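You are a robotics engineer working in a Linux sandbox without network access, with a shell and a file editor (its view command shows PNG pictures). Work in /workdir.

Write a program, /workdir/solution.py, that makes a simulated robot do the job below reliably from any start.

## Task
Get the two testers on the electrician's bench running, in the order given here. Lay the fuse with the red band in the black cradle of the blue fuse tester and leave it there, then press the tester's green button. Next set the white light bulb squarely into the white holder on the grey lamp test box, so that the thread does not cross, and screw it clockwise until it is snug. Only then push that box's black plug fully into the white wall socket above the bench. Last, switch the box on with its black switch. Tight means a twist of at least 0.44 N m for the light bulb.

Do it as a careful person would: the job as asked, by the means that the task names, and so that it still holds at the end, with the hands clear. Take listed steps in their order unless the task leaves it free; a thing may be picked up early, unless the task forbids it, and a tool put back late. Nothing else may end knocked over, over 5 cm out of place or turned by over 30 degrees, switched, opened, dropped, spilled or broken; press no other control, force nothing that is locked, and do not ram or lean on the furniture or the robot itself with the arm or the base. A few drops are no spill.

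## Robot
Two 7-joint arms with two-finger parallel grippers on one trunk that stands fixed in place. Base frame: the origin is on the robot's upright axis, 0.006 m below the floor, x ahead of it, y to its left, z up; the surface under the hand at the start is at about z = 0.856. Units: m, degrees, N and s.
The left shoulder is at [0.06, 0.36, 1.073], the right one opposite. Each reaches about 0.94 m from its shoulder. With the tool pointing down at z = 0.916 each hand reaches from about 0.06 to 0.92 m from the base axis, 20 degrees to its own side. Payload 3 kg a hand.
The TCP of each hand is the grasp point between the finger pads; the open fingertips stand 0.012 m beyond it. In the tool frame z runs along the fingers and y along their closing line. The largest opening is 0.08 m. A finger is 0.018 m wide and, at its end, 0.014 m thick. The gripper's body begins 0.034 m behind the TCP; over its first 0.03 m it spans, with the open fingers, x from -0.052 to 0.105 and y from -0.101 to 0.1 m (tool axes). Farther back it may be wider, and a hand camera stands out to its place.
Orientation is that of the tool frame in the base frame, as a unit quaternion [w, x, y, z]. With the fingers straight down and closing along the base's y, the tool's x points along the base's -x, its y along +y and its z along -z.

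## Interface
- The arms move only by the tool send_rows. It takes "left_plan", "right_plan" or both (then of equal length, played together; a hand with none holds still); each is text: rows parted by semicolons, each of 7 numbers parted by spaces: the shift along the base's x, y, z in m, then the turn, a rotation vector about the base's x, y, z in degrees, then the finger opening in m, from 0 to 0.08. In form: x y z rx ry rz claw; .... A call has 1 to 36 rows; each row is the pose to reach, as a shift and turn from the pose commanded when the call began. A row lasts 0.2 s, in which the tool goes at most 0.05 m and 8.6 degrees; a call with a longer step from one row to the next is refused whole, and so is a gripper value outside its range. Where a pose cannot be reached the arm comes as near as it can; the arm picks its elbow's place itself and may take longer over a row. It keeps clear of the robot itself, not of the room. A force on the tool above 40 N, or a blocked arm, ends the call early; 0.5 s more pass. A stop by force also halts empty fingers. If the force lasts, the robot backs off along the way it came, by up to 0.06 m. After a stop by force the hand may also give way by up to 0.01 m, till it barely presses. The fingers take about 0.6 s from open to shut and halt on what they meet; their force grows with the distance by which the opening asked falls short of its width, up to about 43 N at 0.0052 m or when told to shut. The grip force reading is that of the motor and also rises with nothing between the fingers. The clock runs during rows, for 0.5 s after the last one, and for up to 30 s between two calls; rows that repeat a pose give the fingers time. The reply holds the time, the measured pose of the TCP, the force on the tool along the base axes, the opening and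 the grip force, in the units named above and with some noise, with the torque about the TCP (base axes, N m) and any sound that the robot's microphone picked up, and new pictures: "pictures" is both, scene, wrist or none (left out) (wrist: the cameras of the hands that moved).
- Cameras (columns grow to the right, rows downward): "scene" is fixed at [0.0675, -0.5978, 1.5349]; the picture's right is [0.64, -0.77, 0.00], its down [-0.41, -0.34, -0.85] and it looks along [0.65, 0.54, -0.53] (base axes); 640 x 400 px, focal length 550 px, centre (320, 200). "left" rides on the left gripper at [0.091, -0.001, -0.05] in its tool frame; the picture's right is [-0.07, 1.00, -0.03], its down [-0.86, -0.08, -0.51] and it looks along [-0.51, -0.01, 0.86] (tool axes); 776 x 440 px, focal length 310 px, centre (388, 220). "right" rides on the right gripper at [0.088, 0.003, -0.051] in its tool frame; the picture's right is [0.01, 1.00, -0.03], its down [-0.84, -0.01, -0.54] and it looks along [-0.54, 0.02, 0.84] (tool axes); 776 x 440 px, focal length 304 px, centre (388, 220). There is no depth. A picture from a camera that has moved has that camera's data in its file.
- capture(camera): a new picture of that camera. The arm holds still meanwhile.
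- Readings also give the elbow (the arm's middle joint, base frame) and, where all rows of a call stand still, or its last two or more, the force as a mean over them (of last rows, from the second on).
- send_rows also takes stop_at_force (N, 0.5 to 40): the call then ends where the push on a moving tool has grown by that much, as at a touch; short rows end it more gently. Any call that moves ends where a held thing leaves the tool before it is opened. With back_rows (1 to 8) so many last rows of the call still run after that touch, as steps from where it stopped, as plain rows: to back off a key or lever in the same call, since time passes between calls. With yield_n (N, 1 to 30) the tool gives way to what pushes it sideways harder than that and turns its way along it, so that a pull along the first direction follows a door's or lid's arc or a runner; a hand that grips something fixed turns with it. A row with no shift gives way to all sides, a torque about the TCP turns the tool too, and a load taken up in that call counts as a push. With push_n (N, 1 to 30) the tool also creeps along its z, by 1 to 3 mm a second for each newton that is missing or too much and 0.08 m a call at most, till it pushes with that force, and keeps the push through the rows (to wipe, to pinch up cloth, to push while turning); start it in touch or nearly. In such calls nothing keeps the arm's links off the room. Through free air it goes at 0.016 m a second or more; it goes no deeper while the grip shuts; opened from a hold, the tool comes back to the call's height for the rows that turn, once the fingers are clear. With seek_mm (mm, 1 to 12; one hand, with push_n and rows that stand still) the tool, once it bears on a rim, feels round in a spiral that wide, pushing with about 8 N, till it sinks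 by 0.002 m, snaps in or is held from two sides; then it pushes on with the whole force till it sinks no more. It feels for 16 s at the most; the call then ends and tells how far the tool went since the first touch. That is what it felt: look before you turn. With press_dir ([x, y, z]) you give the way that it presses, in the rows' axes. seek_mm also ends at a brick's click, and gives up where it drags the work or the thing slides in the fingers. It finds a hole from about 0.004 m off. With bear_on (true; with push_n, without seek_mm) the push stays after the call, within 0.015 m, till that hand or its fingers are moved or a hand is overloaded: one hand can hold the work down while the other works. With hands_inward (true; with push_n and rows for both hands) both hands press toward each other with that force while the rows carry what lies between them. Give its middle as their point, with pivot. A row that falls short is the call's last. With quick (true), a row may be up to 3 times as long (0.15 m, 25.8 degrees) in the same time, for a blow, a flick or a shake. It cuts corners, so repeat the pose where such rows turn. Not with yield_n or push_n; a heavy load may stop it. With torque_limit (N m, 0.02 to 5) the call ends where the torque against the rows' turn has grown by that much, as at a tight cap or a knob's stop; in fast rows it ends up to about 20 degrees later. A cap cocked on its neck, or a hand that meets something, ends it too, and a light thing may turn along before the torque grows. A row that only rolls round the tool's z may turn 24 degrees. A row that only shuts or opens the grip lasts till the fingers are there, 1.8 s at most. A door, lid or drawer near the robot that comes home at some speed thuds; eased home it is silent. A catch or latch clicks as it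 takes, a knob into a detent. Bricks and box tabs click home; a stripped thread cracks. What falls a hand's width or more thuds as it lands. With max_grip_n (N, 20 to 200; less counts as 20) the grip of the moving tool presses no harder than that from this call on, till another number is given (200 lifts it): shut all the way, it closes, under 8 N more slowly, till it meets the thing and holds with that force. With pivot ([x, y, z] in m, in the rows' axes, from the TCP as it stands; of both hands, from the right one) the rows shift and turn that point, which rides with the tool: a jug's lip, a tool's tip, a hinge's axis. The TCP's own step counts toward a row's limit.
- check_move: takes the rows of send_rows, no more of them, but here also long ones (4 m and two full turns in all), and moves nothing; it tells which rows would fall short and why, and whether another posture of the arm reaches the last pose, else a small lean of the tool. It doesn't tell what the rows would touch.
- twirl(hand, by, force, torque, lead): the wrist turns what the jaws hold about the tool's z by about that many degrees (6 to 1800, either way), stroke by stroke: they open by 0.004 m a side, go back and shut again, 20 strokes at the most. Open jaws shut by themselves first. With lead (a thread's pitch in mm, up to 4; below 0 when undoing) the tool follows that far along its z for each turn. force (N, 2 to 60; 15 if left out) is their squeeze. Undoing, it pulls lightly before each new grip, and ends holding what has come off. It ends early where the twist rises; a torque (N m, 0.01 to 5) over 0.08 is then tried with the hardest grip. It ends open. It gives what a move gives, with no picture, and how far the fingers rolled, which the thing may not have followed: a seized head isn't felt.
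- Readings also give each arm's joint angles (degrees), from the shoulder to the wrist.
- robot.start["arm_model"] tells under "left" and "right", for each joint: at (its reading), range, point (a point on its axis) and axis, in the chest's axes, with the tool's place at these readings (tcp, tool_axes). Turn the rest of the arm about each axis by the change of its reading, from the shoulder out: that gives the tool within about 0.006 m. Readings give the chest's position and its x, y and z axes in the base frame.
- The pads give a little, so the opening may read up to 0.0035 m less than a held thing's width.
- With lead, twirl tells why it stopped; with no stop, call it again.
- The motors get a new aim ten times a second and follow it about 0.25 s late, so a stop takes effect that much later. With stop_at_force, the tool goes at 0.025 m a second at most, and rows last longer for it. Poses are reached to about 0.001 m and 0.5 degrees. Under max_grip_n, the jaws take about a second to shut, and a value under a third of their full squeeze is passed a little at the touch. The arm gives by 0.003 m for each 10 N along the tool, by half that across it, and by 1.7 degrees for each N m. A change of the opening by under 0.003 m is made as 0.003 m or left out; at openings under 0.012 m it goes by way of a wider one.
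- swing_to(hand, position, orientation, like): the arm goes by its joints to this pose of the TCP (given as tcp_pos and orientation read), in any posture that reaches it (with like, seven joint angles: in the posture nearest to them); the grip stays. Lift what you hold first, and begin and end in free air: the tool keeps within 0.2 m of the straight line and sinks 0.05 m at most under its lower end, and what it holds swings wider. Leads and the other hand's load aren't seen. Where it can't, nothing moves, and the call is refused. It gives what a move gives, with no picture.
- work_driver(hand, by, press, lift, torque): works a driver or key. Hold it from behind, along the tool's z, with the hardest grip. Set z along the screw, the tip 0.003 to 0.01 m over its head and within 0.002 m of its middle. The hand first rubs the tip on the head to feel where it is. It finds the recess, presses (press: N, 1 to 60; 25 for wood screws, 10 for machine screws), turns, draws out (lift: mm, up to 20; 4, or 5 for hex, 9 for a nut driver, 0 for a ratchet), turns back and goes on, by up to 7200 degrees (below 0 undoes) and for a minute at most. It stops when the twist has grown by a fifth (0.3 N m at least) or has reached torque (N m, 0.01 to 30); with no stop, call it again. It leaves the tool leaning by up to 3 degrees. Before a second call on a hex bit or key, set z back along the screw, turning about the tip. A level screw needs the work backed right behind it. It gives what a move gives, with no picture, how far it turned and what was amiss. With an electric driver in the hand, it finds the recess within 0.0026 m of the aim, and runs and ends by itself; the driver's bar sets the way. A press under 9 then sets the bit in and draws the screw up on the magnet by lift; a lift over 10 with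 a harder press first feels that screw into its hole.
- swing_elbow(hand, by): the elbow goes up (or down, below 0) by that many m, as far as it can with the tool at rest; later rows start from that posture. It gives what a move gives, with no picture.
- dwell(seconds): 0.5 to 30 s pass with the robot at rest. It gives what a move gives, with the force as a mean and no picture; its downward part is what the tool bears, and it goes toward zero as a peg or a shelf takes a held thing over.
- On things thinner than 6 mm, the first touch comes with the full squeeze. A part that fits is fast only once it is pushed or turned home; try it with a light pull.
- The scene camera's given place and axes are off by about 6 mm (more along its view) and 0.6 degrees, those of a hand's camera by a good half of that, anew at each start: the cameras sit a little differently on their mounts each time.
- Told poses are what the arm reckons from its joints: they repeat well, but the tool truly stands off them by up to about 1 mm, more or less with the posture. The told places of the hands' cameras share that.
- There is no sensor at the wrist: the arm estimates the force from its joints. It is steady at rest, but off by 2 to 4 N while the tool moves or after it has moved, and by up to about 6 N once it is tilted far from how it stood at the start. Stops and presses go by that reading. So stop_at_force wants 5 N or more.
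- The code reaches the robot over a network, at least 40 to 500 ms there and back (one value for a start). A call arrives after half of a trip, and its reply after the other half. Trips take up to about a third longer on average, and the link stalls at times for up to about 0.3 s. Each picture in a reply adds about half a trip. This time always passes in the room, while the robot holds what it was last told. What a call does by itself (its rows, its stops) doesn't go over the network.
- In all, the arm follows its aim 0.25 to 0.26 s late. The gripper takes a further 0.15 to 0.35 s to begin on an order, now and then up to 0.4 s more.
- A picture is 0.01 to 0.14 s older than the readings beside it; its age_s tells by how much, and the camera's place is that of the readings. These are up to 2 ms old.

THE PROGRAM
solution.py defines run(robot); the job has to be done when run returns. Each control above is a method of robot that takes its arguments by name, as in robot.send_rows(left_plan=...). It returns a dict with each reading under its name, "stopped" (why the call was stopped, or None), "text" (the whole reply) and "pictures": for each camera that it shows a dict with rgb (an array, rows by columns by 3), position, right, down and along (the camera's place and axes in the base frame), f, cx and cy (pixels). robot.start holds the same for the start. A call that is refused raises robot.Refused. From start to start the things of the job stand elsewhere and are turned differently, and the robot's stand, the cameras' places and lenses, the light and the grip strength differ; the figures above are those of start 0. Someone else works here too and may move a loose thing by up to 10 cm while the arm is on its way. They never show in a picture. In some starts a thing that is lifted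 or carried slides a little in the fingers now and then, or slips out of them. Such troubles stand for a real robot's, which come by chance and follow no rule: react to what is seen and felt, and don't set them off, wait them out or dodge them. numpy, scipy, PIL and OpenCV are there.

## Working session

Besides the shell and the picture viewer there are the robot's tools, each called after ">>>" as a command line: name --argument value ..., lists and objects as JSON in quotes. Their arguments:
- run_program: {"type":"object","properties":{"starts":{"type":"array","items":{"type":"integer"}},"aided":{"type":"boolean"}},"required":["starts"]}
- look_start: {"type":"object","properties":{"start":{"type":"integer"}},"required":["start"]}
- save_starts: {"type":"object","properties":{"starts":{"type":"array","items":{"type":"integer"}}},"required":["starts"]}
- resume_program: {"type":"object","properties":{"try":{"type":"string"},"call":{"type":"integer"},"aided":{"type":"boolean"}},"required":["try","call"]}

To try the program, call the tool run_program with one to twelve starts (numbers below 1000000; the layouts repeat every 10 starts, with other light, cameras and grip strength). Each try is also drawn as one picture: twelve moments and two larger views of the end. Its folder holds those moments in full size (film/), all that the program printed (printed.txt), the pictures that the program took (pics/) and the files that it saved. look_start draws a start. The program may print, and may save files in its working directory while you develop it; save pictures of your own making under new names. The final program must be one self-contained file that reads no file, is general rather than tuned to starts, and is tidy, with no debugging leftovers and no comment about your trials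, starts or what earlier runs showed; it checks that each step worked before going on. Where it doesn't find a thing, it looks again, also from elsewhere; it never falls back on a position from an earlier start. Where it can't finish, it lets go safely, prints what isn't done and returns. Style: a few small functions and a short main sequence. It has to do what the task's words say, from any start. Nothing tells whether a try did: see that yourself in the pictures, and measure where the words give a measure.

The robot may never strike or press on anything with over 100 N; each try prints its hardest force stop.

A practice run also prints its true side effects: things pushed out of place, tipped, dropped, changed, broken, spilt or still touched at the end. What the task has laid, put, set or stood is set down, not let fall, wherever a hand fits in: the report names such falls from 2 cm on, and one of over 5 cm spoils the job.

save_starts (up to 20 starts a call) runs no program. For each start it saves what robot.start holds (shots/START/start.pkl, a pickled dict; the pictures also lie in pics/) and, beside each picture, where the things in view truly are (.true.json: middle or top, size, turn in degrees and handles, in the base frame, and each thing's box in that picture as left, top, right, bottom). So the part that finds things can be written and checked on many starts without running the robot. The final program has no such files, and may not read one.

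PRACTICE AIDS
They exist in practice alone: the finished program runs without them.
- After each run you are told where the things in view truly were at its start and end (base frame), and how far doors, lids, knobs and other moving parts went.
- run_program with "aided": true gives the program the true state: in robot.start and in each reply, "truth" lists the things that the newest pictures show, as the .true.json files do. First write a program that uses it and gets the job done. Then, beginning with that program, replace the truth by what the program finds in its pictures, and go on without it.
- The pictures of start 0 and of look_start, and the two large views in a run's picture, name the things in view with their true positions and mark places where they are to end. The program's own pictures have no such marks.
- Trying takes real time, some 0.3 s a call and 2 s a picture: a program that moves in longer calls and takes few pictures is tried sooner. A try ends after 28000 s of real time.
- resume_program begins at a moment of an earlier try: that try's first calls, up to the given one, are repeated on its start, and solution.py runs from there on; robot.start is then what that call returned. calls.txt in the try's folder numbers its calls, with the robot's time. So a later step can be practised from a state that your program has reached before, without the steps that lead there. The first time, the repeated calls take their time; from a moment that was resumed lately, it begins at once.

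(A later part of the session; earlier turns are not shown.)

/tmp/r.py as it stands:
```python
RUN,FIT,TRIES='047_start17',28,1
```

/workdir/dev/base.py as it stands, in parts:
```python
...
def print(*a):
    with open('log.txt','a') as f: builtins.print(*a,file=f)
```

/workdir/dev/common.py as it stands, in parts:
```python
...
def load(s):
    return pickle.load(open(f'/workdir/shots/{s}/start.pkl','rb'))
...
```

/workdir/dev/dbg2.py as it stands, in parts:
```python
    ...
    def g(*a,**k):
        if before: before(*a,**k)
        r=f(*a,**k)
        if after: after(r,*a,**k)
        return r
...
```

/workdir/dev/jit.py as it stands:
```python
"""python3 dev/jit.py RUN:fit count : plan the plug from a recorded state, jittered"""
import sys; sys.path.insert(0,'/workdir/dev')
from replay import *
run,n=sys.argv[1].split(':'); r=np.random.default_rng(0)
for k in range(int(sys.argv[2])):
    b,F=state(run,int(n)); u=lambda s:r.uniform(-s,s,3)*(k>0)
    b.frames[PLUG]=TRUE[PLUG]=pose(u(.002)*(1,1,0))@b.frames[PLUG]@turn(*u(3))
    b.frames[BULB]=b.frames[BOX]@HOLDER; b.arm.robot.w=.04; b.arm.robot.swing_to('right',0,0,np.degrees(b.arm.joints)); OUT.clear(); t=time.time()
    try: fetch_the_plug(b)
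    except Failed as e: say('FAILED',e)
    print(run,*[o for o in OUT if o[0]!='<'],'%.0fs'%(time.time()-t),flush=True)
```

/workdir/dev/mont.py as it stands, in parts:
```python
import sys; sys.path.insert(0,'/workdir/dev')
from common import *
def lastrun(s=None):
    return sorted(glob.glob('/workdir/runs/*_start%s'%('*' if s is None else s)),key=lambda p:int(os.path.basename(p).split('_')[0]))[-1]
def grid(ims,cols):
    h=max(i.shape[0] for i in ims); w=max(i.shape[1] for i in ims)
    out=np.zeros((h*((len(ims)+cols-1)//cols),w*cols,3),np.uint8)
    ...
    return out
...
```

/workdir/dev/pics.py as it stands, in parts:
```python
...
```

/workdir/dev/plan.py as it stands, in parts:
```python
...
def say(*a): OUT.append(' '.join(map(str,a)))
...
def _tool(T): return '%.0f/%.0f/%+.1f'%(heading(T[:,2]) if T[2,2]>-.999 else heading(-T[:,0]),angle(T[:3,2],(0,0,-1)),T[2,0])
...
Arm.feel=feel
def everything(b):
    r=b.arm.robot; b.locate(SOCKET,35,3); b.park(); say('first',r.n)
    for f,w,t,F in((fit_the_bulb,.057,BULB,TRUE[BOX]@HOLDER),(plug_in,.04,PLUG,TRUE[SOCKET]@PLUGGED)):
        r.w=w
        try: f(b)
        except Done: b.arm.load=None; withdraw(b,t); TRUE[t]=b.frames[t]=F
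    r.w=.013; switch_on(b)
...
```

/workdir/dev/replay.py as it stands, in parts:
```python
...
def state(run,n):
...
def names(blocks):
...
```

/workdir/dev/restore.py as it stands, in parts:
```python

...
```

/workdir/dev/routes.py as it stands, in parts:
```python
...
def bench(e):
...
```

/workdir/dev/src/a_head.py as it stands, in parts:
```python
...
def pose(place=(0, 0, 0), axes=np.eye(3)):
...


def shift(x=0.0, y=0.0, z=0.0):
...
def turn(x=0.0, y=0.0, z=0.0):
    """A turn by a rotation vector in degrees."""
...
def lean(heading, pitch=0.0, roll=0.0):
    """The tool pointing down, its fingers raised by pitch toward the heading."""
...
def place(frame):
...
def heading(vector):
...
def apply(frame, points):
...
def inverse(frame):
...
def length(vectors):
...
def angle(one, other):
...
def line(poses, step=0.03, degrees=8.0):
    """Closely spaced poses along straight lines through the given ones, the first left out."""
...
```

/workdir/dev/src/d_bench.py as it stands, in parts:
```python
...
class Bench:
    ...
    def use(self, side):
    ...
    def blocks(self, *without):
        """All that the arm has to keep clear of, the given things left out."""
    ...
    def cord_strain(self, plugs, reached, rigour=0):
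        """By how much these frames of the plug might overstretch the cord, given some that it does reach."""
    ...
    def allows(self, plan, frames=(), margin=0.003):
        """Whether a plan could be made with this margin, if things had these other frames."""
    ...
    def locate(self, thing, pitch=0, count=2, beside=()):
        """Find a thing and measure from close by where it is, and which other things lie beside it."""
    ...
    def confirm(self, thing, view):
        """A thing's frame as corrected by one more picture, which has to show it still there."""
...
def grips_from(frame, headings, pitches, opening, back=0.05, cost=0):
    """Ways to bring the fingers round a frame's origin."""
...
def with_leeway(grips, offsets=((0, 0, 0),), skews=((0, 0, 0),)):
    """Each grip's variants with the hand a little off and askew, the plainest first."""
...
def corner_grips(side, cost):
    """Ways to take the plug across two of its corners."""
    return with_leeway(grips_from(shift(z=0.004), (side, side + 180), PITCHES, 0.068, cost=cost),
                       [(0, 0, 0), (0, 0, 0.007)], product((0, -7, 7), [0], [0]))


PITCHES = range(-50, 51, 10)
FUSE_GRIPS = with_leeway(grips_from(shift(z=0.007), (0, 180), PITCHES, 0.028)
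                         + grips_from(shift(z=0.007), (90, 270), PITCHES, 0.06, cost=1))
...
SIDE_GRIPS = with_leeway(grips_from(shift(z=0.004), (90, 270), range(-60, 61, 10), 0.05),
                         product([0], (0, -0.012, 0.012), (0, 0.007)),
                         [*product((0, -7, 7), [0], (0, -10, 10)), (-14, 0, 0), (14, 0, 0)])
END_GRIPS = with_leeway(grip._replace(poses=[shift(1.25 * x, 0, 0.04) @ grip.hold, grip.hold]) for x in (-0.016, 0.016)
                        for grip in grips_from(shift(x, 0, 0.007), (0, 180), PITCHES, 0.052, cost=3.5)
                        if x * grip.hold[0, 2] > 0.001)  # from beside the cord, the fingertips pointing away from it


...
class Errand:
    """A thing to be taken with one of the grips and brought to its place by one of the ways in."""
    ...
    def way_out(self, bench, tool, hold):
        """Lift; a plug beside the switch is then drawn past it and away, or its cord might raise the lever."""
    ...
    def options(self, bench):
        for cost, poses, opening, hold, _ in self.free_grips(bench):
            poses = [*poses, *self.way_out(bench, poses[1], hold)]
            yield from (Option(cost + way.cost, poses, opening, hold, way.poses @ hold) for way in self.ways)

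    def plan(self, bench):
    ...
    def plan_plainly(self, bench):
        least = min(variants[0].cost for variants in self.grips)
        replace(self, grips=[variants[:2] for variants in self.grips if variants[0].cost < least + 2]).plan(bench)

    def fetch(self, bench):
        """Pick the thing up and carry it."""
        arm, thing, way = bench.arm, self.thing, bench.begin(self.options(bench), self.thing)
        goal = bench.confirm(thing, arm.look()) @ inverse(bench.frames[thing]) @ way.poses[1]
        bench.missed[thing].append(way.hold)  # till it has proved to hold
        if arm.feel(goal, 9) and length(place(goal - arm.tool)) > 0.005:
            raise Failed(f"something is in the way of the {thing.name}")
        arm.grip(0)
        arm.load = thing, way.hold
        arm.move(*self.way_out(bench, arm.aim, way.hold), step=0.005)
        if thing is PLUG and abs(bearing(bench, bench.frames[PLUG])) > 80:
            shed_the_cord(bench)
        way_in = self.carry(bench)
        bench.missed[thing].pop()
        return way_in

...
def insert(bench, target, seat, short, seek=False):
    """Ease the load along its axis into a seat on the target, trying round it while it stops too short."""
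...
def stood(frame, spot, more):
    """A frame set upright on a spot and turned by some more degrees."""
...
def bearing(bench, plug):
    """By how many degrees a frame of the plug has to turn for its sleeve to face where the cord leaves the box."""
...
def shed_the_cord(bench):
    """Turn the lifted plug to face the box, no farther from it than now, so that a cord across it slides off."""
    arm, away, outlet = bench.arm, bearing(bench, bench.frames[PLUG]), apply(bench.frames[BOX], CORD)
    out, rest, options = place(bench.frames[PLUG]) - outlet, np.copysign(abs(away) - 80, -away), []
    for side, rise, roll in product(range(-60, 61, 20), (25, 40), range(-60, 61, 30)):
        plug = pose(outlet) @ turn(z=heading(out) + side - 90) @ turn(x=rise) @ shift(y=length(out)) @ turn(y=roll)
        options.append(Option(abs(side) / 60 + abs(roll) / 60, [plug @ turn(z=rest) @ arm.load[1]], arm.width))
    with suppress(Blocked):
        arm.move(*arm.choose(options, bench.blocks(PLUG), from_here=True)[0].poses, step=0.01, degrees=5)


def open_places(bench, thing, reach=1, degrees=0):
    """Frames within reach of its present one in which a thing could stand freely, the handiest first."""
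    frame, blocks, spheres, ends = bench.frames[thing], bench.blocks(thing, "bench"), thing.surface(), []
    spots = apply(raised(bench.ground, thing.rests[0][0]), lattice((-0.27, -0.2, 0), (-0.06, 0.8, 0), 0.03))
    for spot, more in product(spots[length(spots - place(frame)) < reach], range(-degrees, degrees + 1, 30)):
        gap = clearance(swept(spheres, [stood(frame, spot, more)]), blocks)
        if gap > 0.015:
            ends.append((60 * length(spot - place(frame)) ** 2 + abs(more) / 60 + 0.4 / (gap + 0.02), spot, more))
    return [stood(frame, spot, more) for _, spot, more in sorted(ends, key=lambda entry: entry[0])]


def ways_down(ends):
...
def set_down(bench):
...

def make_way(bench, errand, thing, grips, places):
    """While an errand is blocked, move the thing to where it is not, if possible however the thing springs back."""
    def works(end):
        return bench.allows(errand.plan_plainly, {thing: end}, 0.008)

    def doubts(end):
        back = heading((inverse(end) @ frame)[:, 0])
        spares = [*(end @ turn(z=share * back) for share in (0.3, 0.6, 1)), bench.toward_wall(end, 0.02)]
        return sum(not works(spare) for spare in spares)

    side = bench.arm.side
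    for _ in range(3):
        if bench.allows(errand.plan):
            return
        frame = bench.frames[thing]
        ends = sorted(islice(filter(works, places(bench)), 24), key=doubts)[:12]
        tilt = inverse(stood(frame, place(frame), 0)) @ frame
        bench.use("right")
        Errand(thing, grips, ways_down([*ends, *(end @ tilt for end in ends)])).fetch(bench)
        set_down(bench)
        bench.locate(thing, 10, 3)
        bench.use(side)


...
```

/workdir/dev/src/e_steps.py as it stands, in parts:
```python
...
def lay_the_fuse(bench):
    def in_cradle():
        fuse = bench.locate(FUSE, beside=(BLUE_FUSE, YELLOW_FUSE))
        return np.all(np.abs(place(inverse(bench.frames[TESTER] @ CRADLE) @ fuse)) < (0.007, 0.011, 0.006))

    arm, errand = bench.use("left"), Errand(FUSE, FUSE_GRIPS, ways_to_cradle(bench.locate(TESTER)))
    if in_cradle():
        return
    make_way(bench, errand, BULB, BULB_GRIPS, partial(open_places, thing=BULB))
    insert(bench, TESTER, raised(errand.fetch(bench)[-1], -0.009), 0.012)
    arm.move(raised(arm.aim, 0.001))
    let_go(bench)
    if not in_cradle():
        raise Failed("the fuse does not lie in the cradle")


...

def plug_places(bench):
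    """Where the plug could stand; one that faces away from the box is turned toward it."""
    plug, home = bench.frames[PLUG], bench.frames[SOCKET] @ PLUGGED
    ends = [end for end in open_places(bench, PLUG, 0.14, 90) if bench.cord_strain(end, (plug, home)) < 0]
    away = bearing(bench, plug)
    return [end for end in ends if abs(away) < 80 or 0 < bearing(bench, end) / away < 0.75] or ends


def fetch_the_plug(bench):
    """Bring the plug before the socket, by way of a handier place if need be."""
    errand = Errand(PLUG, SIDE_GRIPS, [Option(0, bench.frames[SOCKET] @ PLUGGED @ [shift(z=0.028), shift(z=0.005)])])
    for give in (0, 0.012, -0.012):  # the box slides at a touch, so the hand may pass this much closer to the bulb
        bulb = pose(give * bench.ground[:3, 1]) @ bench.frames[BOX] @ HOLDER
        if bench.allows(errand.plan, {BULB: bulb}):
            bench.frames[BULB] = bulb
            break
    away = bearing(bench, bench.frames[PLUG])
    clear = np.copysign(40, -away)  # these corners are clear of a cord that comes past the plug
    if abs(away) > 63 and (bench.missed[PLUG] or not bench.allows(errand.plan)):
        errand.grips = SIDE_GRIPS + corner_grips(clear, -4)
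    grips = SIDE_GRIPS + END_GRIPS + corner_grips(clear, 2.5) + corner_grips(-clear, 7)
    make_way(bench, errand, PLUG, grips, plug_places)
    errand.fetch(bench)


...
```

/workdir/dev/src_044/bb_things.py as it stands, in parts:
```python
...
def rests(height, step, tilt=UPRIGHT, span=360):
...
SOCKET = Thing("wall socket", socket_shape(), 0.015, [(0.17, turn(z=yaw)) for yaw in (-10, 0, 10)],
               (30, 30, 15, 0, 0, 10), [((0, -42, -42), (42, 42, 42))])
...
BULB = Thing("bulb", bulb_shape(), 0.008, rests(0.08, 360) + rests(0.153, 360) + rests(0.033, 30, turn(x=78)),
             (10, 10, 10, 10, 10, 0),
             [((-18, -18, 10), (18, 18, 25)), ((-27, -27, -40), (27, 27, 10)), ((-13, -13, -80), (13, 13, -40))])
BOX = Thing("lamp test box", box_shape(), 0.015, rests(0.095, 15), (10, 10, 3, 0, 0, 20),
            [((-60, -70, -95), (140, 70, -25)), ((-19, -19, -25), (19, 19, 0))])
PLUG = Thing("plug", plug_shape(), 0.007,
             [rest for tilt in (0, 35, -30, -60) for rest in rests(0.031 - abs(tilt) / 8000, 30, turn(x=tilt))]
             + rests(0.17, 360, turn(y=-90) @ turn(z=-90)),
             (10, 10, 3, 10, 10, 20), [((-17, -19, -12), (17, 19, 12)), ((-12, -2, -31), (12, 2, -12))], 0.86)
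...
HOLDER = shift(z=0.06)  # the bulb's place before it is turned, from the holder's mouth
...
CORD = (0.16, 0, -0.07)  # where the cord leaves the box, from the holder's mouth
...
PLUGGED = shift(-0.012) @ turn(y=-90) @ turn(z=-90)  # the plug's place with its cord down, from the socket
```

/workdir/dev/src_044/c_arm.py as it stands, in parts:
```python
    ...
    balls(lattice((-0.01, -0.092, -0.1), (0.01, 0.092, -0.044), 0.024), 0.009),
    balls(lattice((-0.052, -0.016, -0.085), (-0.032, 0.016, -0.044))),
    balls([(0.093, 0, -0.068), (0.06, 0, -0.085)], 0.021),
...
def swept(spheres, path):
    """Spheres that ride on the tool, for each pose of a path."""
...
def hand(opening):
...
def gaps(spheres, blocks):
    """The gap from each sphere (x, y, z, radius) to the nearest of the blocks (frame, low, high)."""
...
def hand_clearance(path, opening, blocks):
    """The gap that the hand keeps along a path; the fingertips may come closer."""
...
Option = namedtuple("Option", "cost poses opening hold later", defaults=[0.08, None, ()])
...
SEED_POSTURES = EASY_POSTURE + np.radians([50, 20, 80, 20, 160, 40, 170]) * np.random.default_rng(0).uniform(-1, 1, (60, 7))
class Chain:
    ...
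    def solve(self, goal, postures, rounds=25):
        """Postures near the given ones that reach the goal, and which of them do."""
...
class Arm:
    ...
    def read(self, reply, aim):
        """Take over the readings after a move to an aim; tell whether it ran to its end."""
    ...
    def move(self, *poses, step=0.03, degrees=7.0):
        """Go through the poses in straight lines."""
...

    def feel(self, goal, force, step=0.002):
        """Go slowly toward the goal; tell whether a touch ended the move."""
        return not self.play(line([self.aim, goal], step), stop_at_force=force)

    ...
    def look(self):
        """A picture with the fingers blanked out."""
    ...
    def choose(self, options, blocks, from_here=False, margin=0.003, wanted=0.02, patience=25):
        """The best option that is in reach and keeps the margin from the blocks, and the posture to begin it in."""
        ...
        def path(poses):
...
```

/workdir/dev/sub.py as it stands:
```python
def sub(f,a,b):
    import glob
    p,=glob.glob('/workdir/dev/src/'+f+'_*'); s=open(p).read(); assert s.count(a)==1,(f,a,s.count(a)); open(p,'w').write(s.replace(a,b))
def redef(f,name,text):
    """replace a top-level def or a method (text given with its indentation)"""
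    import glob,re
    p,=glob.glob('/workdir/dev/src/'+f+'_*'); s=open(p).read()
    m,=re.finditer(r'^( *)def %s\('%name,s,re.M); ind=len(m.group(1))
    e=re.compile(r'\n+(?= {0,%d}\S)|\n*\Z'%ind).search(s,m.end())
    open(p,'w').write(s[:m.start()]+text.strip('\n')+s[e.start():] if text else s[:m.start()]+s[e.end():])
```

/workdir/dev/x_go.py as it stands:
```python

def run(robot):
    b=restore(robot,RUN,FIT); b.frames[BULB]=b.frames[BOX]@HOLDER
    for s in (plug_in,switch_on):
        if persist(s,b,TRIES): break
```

View /tmp/m.png

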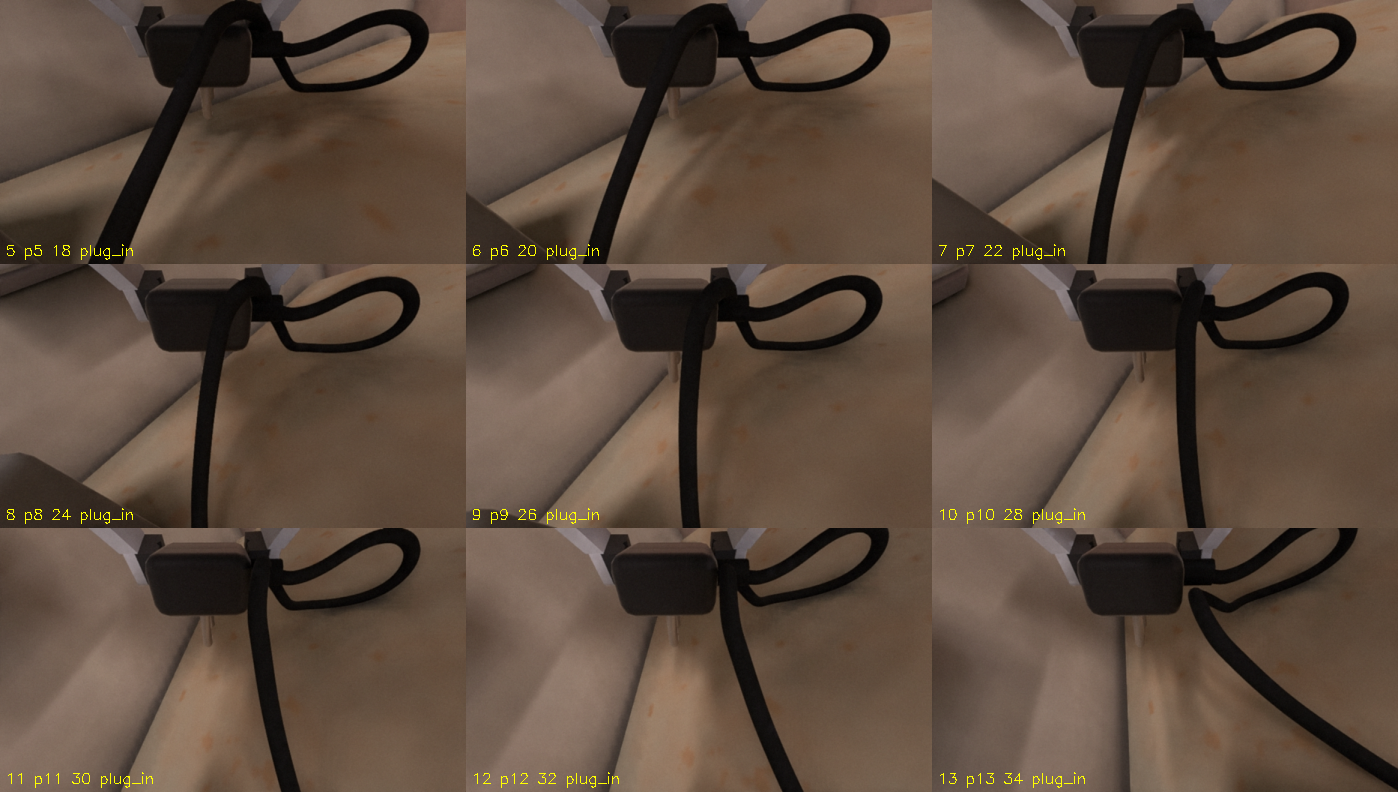

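```bash
cd /workdir; grep '^!11' runs/052*/log.txt | cut -c150-400; cat > /tmp/e.py <<'EOF'
import sys; sys.path.insert(0,'dev')
from sub import *
sub('d','''END_GRIPS = with_leeway(grip._replace(poses=[shift(1.25 * x, 0, 0.04) @ grip.hold, grip.hold]) for x in (-0.016, 0.016)
                        for grip in grips_from(shift(x, 0, 0.007), (0, 180), PITCHES, 0.052, cost=3.5)
                        if x * grip.hold[0, 2] > 0.001)  # from beside the cord, the fingertips pointing away from it
''','')
sub('d','''PITCHES = range(-50, 51, 10)
''','''def end_grips(cost):
    """Ways to take the plug by its ends, beside the sleeve; the fingers come in sideways and push a cord aside."""
    for side, pitch, roll in product((0, 180), range(10, 51, 10), (0, 180)):
        beside, hold = turn(z=side) @ [shift(0.03, 0, 0.019), shift(0.016, 0, 0.007)] @ lean(0, pitch, roll)
        yield [Option(cost + pitch / 40, np.array([beside @ shift(z=-0.045), beside, hold]), 0.052, hold)]


PITCHES = range(-50, 51, 10)
''')
sub('e','''    grips = SIDE_GRIPS + END_GRIPS + corner_grips(clear, 2.5) + corner_grips(-clear, 7)''',
'''    grips = [*SIDE_GRIPS, *corner_grips(clear, 2.5), *end_grips(3.5), *corner_grips(-clear, 7)]''')
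sub('d','''self.way_out(bench, poses[1], hold)]''','''self.way_out(bench, poses[-1], hold)]''')
sub('d','''        goal = bench.confirm(thing, arm.look()) @ inverse(bench.frames[thing]) @ way.poses[1]
''','''        via, goal = bench.confirm(thing, arm.look()) @ [inverse(bench.frames[thing]) @ way.poses[1], way.hold]
''')
sub('d','''if arm.feel(goal, 9) and''','''if arm.feel(goal, 9, via) and''')
sub('c','''    def feel(self, goal, force, step=0.002):''','''    def feel(self, goal, force, *via):''')
sub('c','''line([self.aim, goal], step), stop_at''','''line([self.aim, *via, goal], 0.002), stop_at''')
EOF
python3 /tmp/e.py; dev/mk dev/restore.py /tmp/r.py dev/x_go.py;  python3 dev/jit.py 047_start17:28 2 & python3 dev/jit.py 047_start27:27 2; wait; cat > /tmp/t4.py <<'EOF'
import sys; sys.path.insert(0,'/workdir/dev')
from replay import *
b,F=state('047_start17',28); P=b.frames[PLUG]
T=P@shift(.02,0,.04)@shift(.016,0,.007)@lean(0,20); print(place(T)); s=swept(hand(.08),[T])[0]; g=gaps(s,b.blocks(PLUG)); k=np.argsort(g)[:3]; print(g[k],hand(.08)[k],apply(inverse(b.ground),s[k,:3]))
EOF
python3 /tmp/t4.py; grep "fit wall" runs/047_start17/log.txt
```

```text
ight hand): the force on the tool passed its limit at 44 N (the readings are from after the stop); the commanded pose is
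047_start17 [c4.2 -10/25/-0.4>-109/10/-0.2 gap5/41 o52 0s] put plug [-0.14 -0.02] -112 [c-3.5 111/20/+0.3>19/77/-0.6 gap26/36 o68 0s] 10s
047_start27 [c4.2 -9/26/-0.4>-110/10/-0.2 gap9/16 o52 1s] put plug [-0.11 -0.02] -113 [c-3.2 -70/20/+0.3>-13/103/+0.6 gap15/36 o68 1s] 11s
047_start27 [c-1.8 29/26/+0.4>-0/102/+0.6 gap4/41 o68 0s] 2s
047_start17 [c4.5 -10/33/-0.5>-112/20/-0.3 gap10/35 o52 0s] put plug [-0.14 -0.02] -115 [c-3.5 108/20/+0.3>19/77/-0.6 gap28/36 o68 1s] 11s
[ 0.9314 -0.2705  0.9424]
[0.0084 0.0146 0.0176] [[-0.052 -0.016 -0.044  0.   ]
 [ 0.     0.    -0.265  0.048]
 [-0.052  0.016 -0.044  0.   ]] [[-0.0084  0.0298  0.1512]
 [-0.1626  0.0967  0.3048]
 [ 0.0032  0.0596  0.1533]]
#0 [10] fit wall socket sup 0.80 ev 120 err [ 1.7 -2.7 -0.7] yaw 3 tilt 0.0 (true -85 90)
#4 [19] fit wall socket sup 0.59 ev 127 err [ 0.2  0.4 -0.2] yaw 3 tilt 0.0 (true -85 90)
```

```bash
cd /workdir; cat > /tmp/e.py <<'EOF'
import sys; sys.path.insert(0,'dev')
from sub import *
sub('d','Option(cost + pitch / 40, np.array([beside @ shift(z=-0.045), beside, hold]), 0.052, hold)','Option(cost + abs(pitch - 20) / 40, [beside @ shift(z=-0.045), beside, hold], 0.052, hold)')
sub('c','(-0.032, 0.016, -0.044)','(-0.032, 0.016, -0.035)')
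sub('e','end_grips(3.5)','end_grips(4)')
EOF
python3 /tmp/e.py; dev/mk dev/restore.py /tmp/r.py dev/x_go.py;  python3 dev/jit.py 047_start17:28 2 & python3 dev/jit.py 047_start27:27 2; wait
```

```text
047_start27 [c4.8 -12/36/-0.6>-110/20/-0.3 gap7/34 o52 1s] put plug [-0.14 -0.02] -113 [c-3.5 110/20/+0.3>18/77/-0.6 gap27/36 o68 0s] 11s
047_start17 [c4.8 -14/45/-0.7>-109/30/-0.5 gap6/28 o52 0s] put plug [-0.14 -0.02] -112 [c-3.5 111/20/+0.3>19/77/-0.6 gap26/36 o68 0s] 12s
047_start27 [c-1.8 29/26/+0.4>-0/102/+0.6 gap4/41 o68 0s] 2s
047_start17 [c4.5 -10/33/-0.5>-112/20/-0.3 gap10/35 o52 0s] put plug [-0.14 -0.02] -115 [c-3.5 108/20/+0.3>19/77/-0.6 gap28/36 o68 1s] 11s
```

>>> resume_program --try "047_start17" --call 166 --aided true

```text
start 17: the program ran to its end; ended at 384 s after 42 calls; force stops 0; side effects: lamp tester cord is still touched; picture: runs/053_start17/film.png
truly, at the start (base frame, m): red fuse middle [0.395, 0.271, 0.864], turned 54.0 degrees; fuse cradle top [0.497, 0.288, 0.897], turned -86.0 degrees; fuse test button middle [0.585, 0.249, 0.901], slid to -0.0 (shut 0.0, open 0.004); lamp test box middle [0.842, -0.09, 0.903], turned -117.0 degrees; lamp test box plug middle [0.917, -0.258, 0.878], turned -13.0 degrees; lamp test box socket middle [0.963, -0.324, 1.026], turned -85.0 degrees; lamp test switch middle [0.746, -0.098, 0.885], turned to -0.0 degrees (shut 0.0, open 50.0); earths drawer middle [0.857, -0.132, 1.378], slid to 0.0254 (shut 0.0, open 0.128); markers drawer middle [0.857, -0.132, 1.248], slid to 0.0253 (shut 0.0, open 0.128); saddles drawer middle [0.882, -0.13, 1.313], slid to -0.0 (shut 0.0, open 0.128); cable connector middle [0.803, 0.244, 1.369], turned -102.0 degrees; crimps drawer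 middle [0.875, -0.03, 1.313], slid to 0.0 (shut 0.0, open 0.128); caps drawer middle [0.833, 0.168, 1.313], slid to 0.0255 (shut 0.0, open 0.128); studs drawer middle [0.875, -0.03, 1.378], slid to 0.0 (shut 0.0, open 0.128); lock rings drawer middle [0.875, -0.03, 1.248], slid to 0.0 (shut 0.0, open 0.128); ties packet middle [0.824, 0.066, 1.441], turned -89.0 degrees
truly, at the end (base frame, m): red fuse middle [0.496, 0.29, 0.906], turned 95.0 degrees; fuse cradle top [0.497, 0.288, 0.897], turned -86.0 degrees; fuse test button middle [0.585, 0.249, 0.901], slid to -0.0 (shut 0.0, open 0.004); lamp test box middle [0.842, -0.092, 0.903], turned -116.0 degrees; lamp test box plug middle [0.83, -0.343, 0.872], turned -89.0 degrees; lamp test box socket middle [0.963, -0.324, 1.026], turned -85.0 degrees; lamp test switch middle [0.747, -0.101, 0.885], turned to -0.0 degrees (shut 0.0, open 50.0); lamp test box cord middle [0.815, -0.307, 0.906]; light bulb middle [0.86, -0.056, 0.981], turned 81.0 degrees; double socket plate middle [0.561, -0.254, 0.869], turned -84.0 degrees; double socket plate middle [0.56, -0.253, 0.86], turned -87.0 degrees; cable connector middle [0.623, -0.581, 0.866], turned -29.0 degrees; cable connector middle [0.579, -0.562, 0.866], turned 21.0 degrees; connectors bin middle [0.555, -0.537, 0.891], turned -85.0 degrees; double socket plate middle [0.461, -0.262, 0.869], turned -84.0 degrees; double socket plate middle [0.462, -0.261, 0.86], turned -88.0 degrees
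truly, parts that move: fuse test button slides from 0 (shut) to 4 (open) mm: -0 at the start, -0 to -0 on the way, -0 at the end; lamp test switch turns from 0 (shut) to 50 (open) degrees: -0 at the start, -0 to -0 on the way, -0 at the end; earths drawer slides from 0 (shut) to 128 (open) mm: 25.4 at the start, 25.4 to 25.4 on the way, 25.4 at the end; markers drawer slides from 0 (shut) to 128 (open) mm: 25.3 at the start, 25.3 to 25.3 on the way, 25.3 at the end; saddles drawer slides from 0 (shut) to 128 (open) mm: -0 at the start, -0 to -0 on the way, -0 at the end; crimps drawer slides from 0 (shut) to 128 (open) mm: 0 at the start, 0 to 0 on the way, 0 at the end; caps drawer slides from 0 (shut) to 128 (open) mm: 25.5 at the start, 25.5 to 25.5 on the way, 25.5 at the end; studs drawer slides from 0 (shut) to 128 (open) mm: 0 at the start, 0 to 0 on the way, 0 at the end
```

```bash
cd /workdir; A='## plug_in' W=150 dev/lg 053 '^[!]|FAILED|chose|slide|route|fit plug|held'; python3 dev/pics.py 053_start17 5 6 7 8 9 10
```

```text
=== 053_start17
#0 [9] fit plug sup 0.60 ev 113 err [-0. -0.3 -0.2] yaw -20 tilt 13.8 (true -19 16)
# chose cost 5.0 -15/43/-0.7 -> -110/30/-0.5 gap 7 28 open 0.052
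#! FAILED the right hand finds no clear way
#2 [17] held plug sup 0.56 ev 21 err [0.7 -1.8 0.5] yaw -20 tilt 20.9 (true -23 17)
# slide [-1.2 -1. 0.1] [-1.7 -6.9 0.5] w 0.0403
# chose cost 0.8 -114/23/-0.4 -> -114/23/-0.4 gap 29 open 0.050
#3 [23] held plug sup 0.61 ev 26 err [-1.8 -0.7 0.5] yaw -110 tilt 0.3 (true -113 4)
# slide [0.4 -0.1 0.3] [0. 0. 0.] w 0.0403
!24 r t 343.8 [0.8109, -0.3704, 0.8922] F [-0.4, 0.6, 0.5] M [0.07, -0.17, 0.15] w 0.0403 {'force': 6} 
#4 [38] fit plug sup 0.65 ev 102 err [0.4 0.3 -0.4] yaw -87 tilt 43.4 (true -88 43)
# chose cost 3.6 -99/11/0.0 -> 3/40/-0.6 gap 15 11 open 0.050
!42 r t 384.3 [0.8424, -0.3306, 0.9108] F [-0.6, 1.4, 3.0] M [-0.02, -0.13, -0.03] w 0.05 {'force': 9} 
#! FAILED something is in the way of the plug
```

View /tmp/m.png

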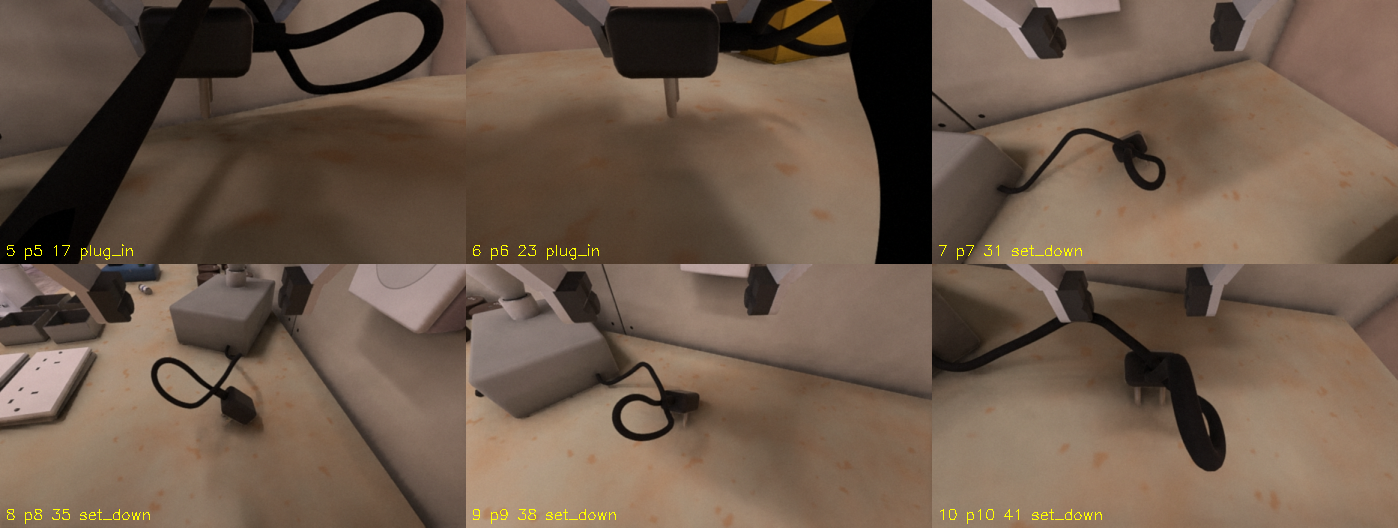

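```bash
cd /workdir; cat > /tmp/t4.py <<'EOF'
import sys; sys.path.insert(0,'/workdir/dev')
from replay import *
b,F=state('047_start17',28); b.frames[BULB]=b.frames[BOX]@HOLDER; a=b.arm; P=b.frames[PLUG]
bl=b.blocks(PLUG); N=names(bl); ex=pose(apply(b.frames[BOX],CORD))
def leg(path,o):
    h=[hand_clearance(path,o,[x]) for x in bl]; S,ok=a.chain.solve(path[-1],SEED_POSTURES[:20])
    return (min(h) if ok.any() else -.099),N[np.argmin(h)][:6]
for sw,more in product((0,-10,-20,-30,-40,-50),(0,-15)):
    E=ex@turn(z=sw)@inverse(ex)@P; E=pose(place(E))@turn(z=more)@pose(axes=E[:3,:3]); row=[]
    for sk in (0,-7,-14):
        R=[]
        for pitch in (-20,-10,0,10,20,30):
            hold=shift(z=.008)@lean(40,pitch)@turn(sk,0,0); R.append((*leg(E@np.array([hold@shift(z=-.05),hold]),.074),pitch))
        r=max(R); row.append('%3.0f %s p%3d'%(r[0]*1000,*r[1:]))
    g=inverse(b.ground)@E
    print(sw,more,place(g)[:2].round(3),'%.0f'%heading(g[:,0]),' | '.join(row),'|| end',*('%3.0f %s'%(1000*x,n) for x,n in (leg([E@shift(.016,0,.007)@lean(0,p)],.052) for p in (10,20,30,-10))))
EOF
python3 /tmp/t4.py
```

```text
0 0 [-0.038  0.067] -22 -13 lamp t p 10 |  -7 wall s p 10 |   0 lamp t p 20 || end  16 lamp t  15 lamp t   6 bench -99 wall s
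0 -15 [-0.038  0.067] -37 -13 lamp t p 10 |  -3 lamp t p 10 |   2 wall s p 10 || end -10 lamp t -11 lamp t -12 lamp t -99 wall s
-10 0 [-0.052  0.047] -32  -9 lamp t p  0 |  -3 lamp t p 10 |   7 lamp t p 10 || end  23 lamp t  22 lamp t   6 bench -99 wall s
-10 -15 [-0.052  0.047] -47  -0 lamp t p  0 |   5 lamp t p  0 |   7 wall s p  0 || end  -3 lamp t  -4 lamp t  -5 lamp t -99 wall s
-20 0 [-0.069  0.03 ] -42  -9 lamp t p  0 |   2 lamp t p  0 |  13 lamp t p  0 || end  29 lamp t  26 bench   6 bench -99 wall s
-20 -15 [-0.069  0.03 ] -57   6 drawer p  0 |  11 lamp t p  0 |  19 wall s p-10 || end   4 lamp t   2 lamp t   2 lamp t -99 wall s
-30 0 [-0.089  0.016] -52  -2 lamp t p-10 |   8 lamp t p-10 |  20 lamp t p-10 || end  34 wall s  26 bench   6 bench   9 wall s
-30 -15 [-0.089  0.016] -67  22 lamp t p-10 |  25 lamp t p-10 |  30 lamp t p-10 || end  11 lamp t   9 lamp t   6 bench  -6 wall s
-40 0 [-0.111  0.006] -62   8 lamp t p-10 |  21 lamp t p-20 |  32 lamp t p-20 || end  32 wall s  26 bench   6 bench  18 wall s
-40 -15 [-0.111  0.006] -77  27 lamp t p-10 |  31 wall s p-20 |  37 wall s p-20 || end  18 lamp t  15 lamp t   6 bench  14 wall s
-50 0 [-0.134 -0.   ] -72  24 lamp t p-20 |  32 lamp t p-20 |  42 lamp t p-20 || end  38 drawer  26 bench   6 bench  38 wall s
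-50 -15 [-0.134 -0.   ] -87  36 lamp t p-10 |  40 wall s p-20 |  50 bench p-20 || end  24 lamp t  21 lamp t   6 bench  38 wall s
```

```bash
cd /workdir; cat > /tmp/e.py <<'EOF'
import sys; sys.path.insert(0,'dev')
from sub import *
redef('e','plug_places','''def plug_places(bench):
    """Where the plug could stand, leaning as now or upright; first where its springy cord changes least."""
    def change(end):
        bend = length(apply((inverse(end) - inverse(plug)) @ bench.frames[BOX], CORD))
        return bend + length(place(end - plug)) / 3 + angle(end[2, :3], plug[2, :3]) / 1000

    plug, home = bench.frames[PLUG], bench.frames[SOCKET] @ PLUGGED
    tilt = inverse(stood(plug, (*plug[:2, 3], bench.ground[2, 3] + PLUG.rests[0][0]), 0)) @ plug
    ends = [end for end in open_places(bench, PLUG, 0.14, 90) if bench.cord_strain(end, (plug, home)) < 0]
    return sorted([*ends, *(end @ tilt for end in ends)], key=change)
''')
redef('d','make_way','''def make_way(bench, errand, thing, grips, places):
    """While an errand is blocked, move the thing to where it is not, if possible even if the thing springs back."""
    def works(end):
        return bench.allows(errand.plan_plainly, {thing: end}, 0.008)

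    def doubts(end):
        short = line([end, bench.frames[thing]], 0.01, 4)
        spares = [short[len(short) // 6], short[len(short) // 3], end @ turn(z=15), end @ turn(z=-15)]
        return sum(not works(spare) for spare in spares)

    side = bench.arm.side
    for _ in range(3):
        if bench.allows(errand.plan):
            return
        ends = sorted(islice(filter(works, places(bench)), 24), key=doubts)[:12]
        bench.use("right")
        Errand(thing, grips, ways_down(ends)).fetch(bench)
        set_down(bench)
        bench.locate(thing, 10, 3)
        bench.use(side)
''')
sub('d','range(-degrees, degrees + 1, 30)','range(-degrees, degrees + 1, 15)')
sub('d','PITCHES, 0.068, cost=cost)','PITCHES, 0.074, cost=cost)')
sub('d',"from_here=True)[0].poses, step=0.01","from_here=True, margin=-0.002)[0].poses, step=0.01")
EOF
python3 /tmp/e.py; dev/mk dev/restore.py /tmp/r.py dev/x_go.py; cat >> dev/plan.py <<'EOF'
EOF
python3 - <<'EOF'
p='/workdir/dev/plan.py'; s=open(p).read()
s=s.replace("def everything(b):","""_shed=shed_the_cord
def shed_the_cord(b):
    _shed(b); F=b.arm.tool@inverse(b.arm.load[1]); say('shed %.0f'%bearing(b,F),_tool(b.arm.tool))
def everything(b):""")
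open(p,'w').write(s)
EOF
python3 dev/jit.py 047_start17:28 3 & python3 dev/jit.py 047_start27:27 3; wait; dev/pp plug 2 4 5 6 | cut -c1-250
```

```text
047_start17 [c4.2 -14/45/-0.7>-59/45/-0.7 gap6/11 o52 0s] shed -98 -14/45/-0.7 put plug [-0.14 -0.02] -67 [c-3.8 -86/7/-0.1>11/84/-0.6 gap44/39 o74 0s] shed -27 -66/16/-0.2 11s
047_start27 [c4.0 -12/36/-0.6>-57/36/-0.6 gap7/29 o52 1s] shed -18 62/59/+0.3 put plug [-0.14 -0.02] -68 [c-3.5 -154/8/+0.1>18/77/-0.6 gap45/36 o74 0s] shed -26 -30/10/-0.1 11s
047_start27 [c-1.8 29/26/+0.4>-0/102/+0.6 gap4/40 o74 0s] shed -15 14/52/+0.7 2s
047_start17 [c4.0 -10/33/-0.5>-70/33/-0.5 gap10/28 o52 0s] shed -16 63/59/+0.3 put plug [-0.14 -0.02] -85 [c-3.5 161/7/+0.1>19/77/-0.6 gap43/36 o74 0s] shed -9 5/42/+0.2 11s
047_start27 [c4.2 -16/43/-0.7>-61/43/-0.7 gap7/12 o52 0s] shed -98 -16/43/-0.7 put plug [-0.14 -0.02] -68 [c-3.8 -96/7/-0.0>11/84/-0.6 gap43/39 o74 0s] shed -26 -66/16/-0.2 11s
047_start17 [c4.2 -16/42/-0.7>-61/42/-0.7 gap9/14 o52 0s] shed -19 70/57/+0.2 put plug [-0.14 -0.02] -67 [c-3.8 -109/7/-0.0>11/84/-0.6 gap44/39 o74 0s] shed -27 -66/16/-0.2 11s
ok  2 plug [c0.0 -51/0/-0.0>-66/0/-0.0 gap56/27 o50 1s] <L3 r1.00 s2 d2 0s> put plug [-0.19 -0.14] -150 [c0.8 114/30/+0.5>-6/60/-0.9 gap37/18 o50 0s] <L237 r1.00 s7 d5 1s> calls 43 11s
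ok  4 plug [c8.0 6/30/-0.4>-24/30/-0.4 gap19/34 o74 0s] shed -69 -16/62/-0.0 <L3 r1.00 s2 d3 0s> put plug [-0.11  0.01] -16 [c-2.9 98/10/-0.1>8/78/-0.6 gap10/22 o74 1s] shed -65 -16/26/-0.4 <L3 r1.00 s2 d6 0s> calls 43 12s
ok  6 plug [c2.2 55/17/-0.2>12/100/-1.0 gap14/10 o50 0s] shed -108 55/17/-0.2 <L61 r1.00 s4 d6 0s> calls 26 2s
ok  5 plug [c1.4 -62/21/-0.3>3/70/+0.9 gap11/24 o50 1s] shed 16 -68/14/+0.1 <L227 r1.00 s4 d7 1s> calls 28 3s
```

```bash
cd /workdir; cat > /tmp/e.py <<'EOF'
import sys; sys.path.insert(0,'dev')
from sub import *
sub('d','''        if thing is PLUG and abs(bearing(bench, bench.frames[PLUG])) > 80:
            shed_the_cord(bench)
''','''        once_lifted(bench)
''')
sub('d','def fetch(self, bench):','def fetch(self, bench, once_lifted=lambda bench: None):')
sub('e','''    errand.fetch(bench)


def rock''','''    errand.fetch(bench, shed_the_cord)


def rock''')
sub('d','''    with suppress(Blocked):
        arm.move(*arm.choose(options, bench.blocks(PLUG), from_here=True, margin=-0.002)[0].poses, step=0.01, degrees=5)
''','''    if abs(away) > 70 and arm.width > 0.039:
        with suppress(Blocked):
            way, _ = arm.choose(options, bench.blocks(PLUG), from_here=True, margin=-0.002)
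            arm.move(*way.poses, step=0.01, degrees=5)
''')
sub('d','variants[:2] for','variants[:4] for')
sub('d','places(bench)), 24), key=doubts)[:12]','places(bench)), 12), key=doubts)')
EOF
python3 /tmp/e.py; dev/mk dev/restore.py /tmp/r.py dev/x_go.py; python3 dev/jit.py 047_start17:28 2 & python3 dev/jit.py 047_start27:27 1; wait
```

```text
047_start17 [c4.2 -14/45/-0.7>-44/45/-0.7 gap6/11 o52 0s] put plug [-0.11  0.01] -52 [c-2.9 1/4/-0.1>15/89/-0.6 gap17/22 o74 1s] shed -30 -38/21/-0.2 7s
047_start27 [c4.0 -12/36/-0.6>-42/36/-0.6 gap7/29 o52 0s] put plug [-0.11  0.01] -53 [c-2.9 -1/5/-0.1>15/89/-0.6 gap16/22 o74 1s] shed -29 -38/21/-0.2 7s
047_start17 [c4.0 -10/33/-0.5>-55/33/-0.5 gap10/22 o52 0s] put plug [-0.11  0.01] -70 [c-3.8 -60/5/-0.1>11/84/-0.6 gap17/39 o74 1s] shed -12 2/39/+0.1 7s
```

>>> resume_program --try "047_start17" --call 166 --aided true

```text
start 17: the program ran to its end; ended at 331 s after 17 calls; force stops 0; side effects: lamp tester plug is still touched; picture: runs/054_start17/film.png
truly, at the start (base frame, m): red fuse middle [0.395, 0.271, 0.864], turned 54.0 degrees; fuse cradle top [0.497, 0.288, 0.897], turned -86.0 degrees; fuse test button middle [0.585, 0.249, 0.901], slid to -0.0 (shut 0.0, open 0.004); lamp test box middle [0.842, -0.09, 0.903], turned -117.0 degrees; lamp test box plug middle [0.917, -0.258, 0.878], turned -13.0 degrees; lamp test box socket middle [0.963, -0.324, 1.026], turned -85.0 degrees; lamp test switch middle [0.746, -0.098, 0.885], turned to -0.0 degrees (shut 0.0, open 50.0); earths drawer middle [0.857, -0.132, 1.378], slid to 0.0254 (shut 0.0, open 0.128); markers drawer middle [0.857, -0.132, 1.248], slid to 0.0253 (shut 0.0, open 0.128); saddles drawer middle [0.882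, -0.13, 1.313], slid to -0.0 (shut 0.0, open 0.128); cable connector middle [0.803, 0.244, 1.369], turned -102.0 degrees; crimps drawer middle [0.875, -0.03, 1.313], slid to 0.0 (shut 0.0, open 0.128); caps drawer middle [0.833, 0.168, 1.313], slid to 0.0255 (shut 0.0, open 0.128); studs drawer middle [0.875, -0.03, 1.378], slid to 0.0 (shut 0.0, open 0.128); lock rings drawer middle [0.875, -0.03, 1.248], slid to 0.0 (shut 0.0, open 0.128); ties packet middle [0.824, 0.066, 1.441], turned -89.0 degrees
truly, at the end (base frame, m): red fuse middle [0.496, 0.29, 0.906], turned 95.0 degrees; fuse cradle top [0.497, 0.288, 0.897], turned -86.0 degrees; fuse test button middle [0.585, 0.249, 0.901], slid to -0.0 (shut 0.0, open 0.004); lamp test box middle [0.842, -0.091, 0.903], turned -116.0 degrees; lamp test box plug middle [0.913, -0.258, 0.89], turned -23.0 degrees; lamp test box socket middle [0.963, -0.324, 1.026], turned -85.0 degrees; lamp test switch middle [0.746, -0.1, 0.885], turned to -0.0 degrees (shut 0.0, open 50.0); lamp test box cord middle [0.883, -0.289, 0.889]; light bulb middle [0.859, -0.055, 0.981], turned 80.0 degrees; double socket plate middle [0.561, -0.254, 0.869], turned -84.0 degrees; double socket plate middle [0.56, -0.253, 0.86], turned -87.0 degrees; markers drawer middle [0.857, -0.132, 1.248], slid to 0.0253 (shut 0.0, open 0.128); lock rings drawer middle [0.875, -0.03, 1.248], slid to 0.0 (shut 0.0, open 0.128); voltage pen middle [0.48, 0.509, 0.865], turned -75.0 degrees; saddles drawer middle [0.882, -0.13, 1.313], slid to -0.0 (shut 0.0, open 0.128); single back box middle [0.532, -0.094, 0.873], turned -80.0 degrees
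truly, parts that move: fuse test button slides from 0 (shut) to 4 (open) mm: -0 at the start, -0 to -0 on the way, -0 at the end; lamp test switch turns from 0 (shut) to 50 (open) degrees: -0 at the start, -0 to -0 on the way, -0 at the end; earths drawer slides from 0 (shut) to 128 (open) mm: 25.4 at the start, 25.4 to 25.4 on the way, 25.4 at the end; markers drawer slides from 0 (shut) to 128 (open) mm: 25.3 at the start, 25.3 to 25.3 on the way, 25.3 at the end; saddles drawer slides from 0 (shut) to 128 (open) mm: -0 at the start, -0 to -0 on the way, -0 at the end; crimps drawer slides from 0 (shut) to 128 (open) mm: 0 at the start, 0 to 0 on the way, 0 at the end; caps drawer slides from 0 (shut) to 128 (open) mm: 25.5 at the start, 25.5 to 25.5 on the way, 25.5 at the end; studs drawer slides from 0 (shut) to 128 (open) mm: 0 at the start, 0 to 0 on the way, 0 at the end
```

```bash
cd /workdir; A='## plug_in' W=150 dev/lg 054 '^[!]|FAILED|chose|slide|route|fit plug|held'; python3 dev/pics.py 054_start17 5 6 7 10 11 12
```

```text
=== 054_start17
#0 [9] fit plug sup 0.62 ev 120 err [0.1 -0.2 -0.2] yaw -20 tilt 13.8 (true -19 16)
# chose cost 4.2 -15/43/-0.7 -> -60/43/-0.7 gap 7 12 open 0.052
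#2 [17] held plug sup 0.58 ev 25 err [-1.5 0.9 -2.6] yaw -24 tilt 5.4 (true -23 16)
# slide [1.9 0.9 2.1] [1.4 12.7 4.9] w 0.0403
#! FAILED the right hand finds no clear wayTraceback (most recent call last):
  File "/workdir/dev/pics.py", line 8, in <module>
    im=L[k]['rgb']; im=cv2.resize(im[::-1,::-1] if L[k]['down'][2]>0 or (abs(L[k]['down'][2])<.3 and L[k]['down'][0]>0) else im,(466,264),interpolation=cv2.INTER_AREA)
       ~^^^
IndexError: list index out of range
```

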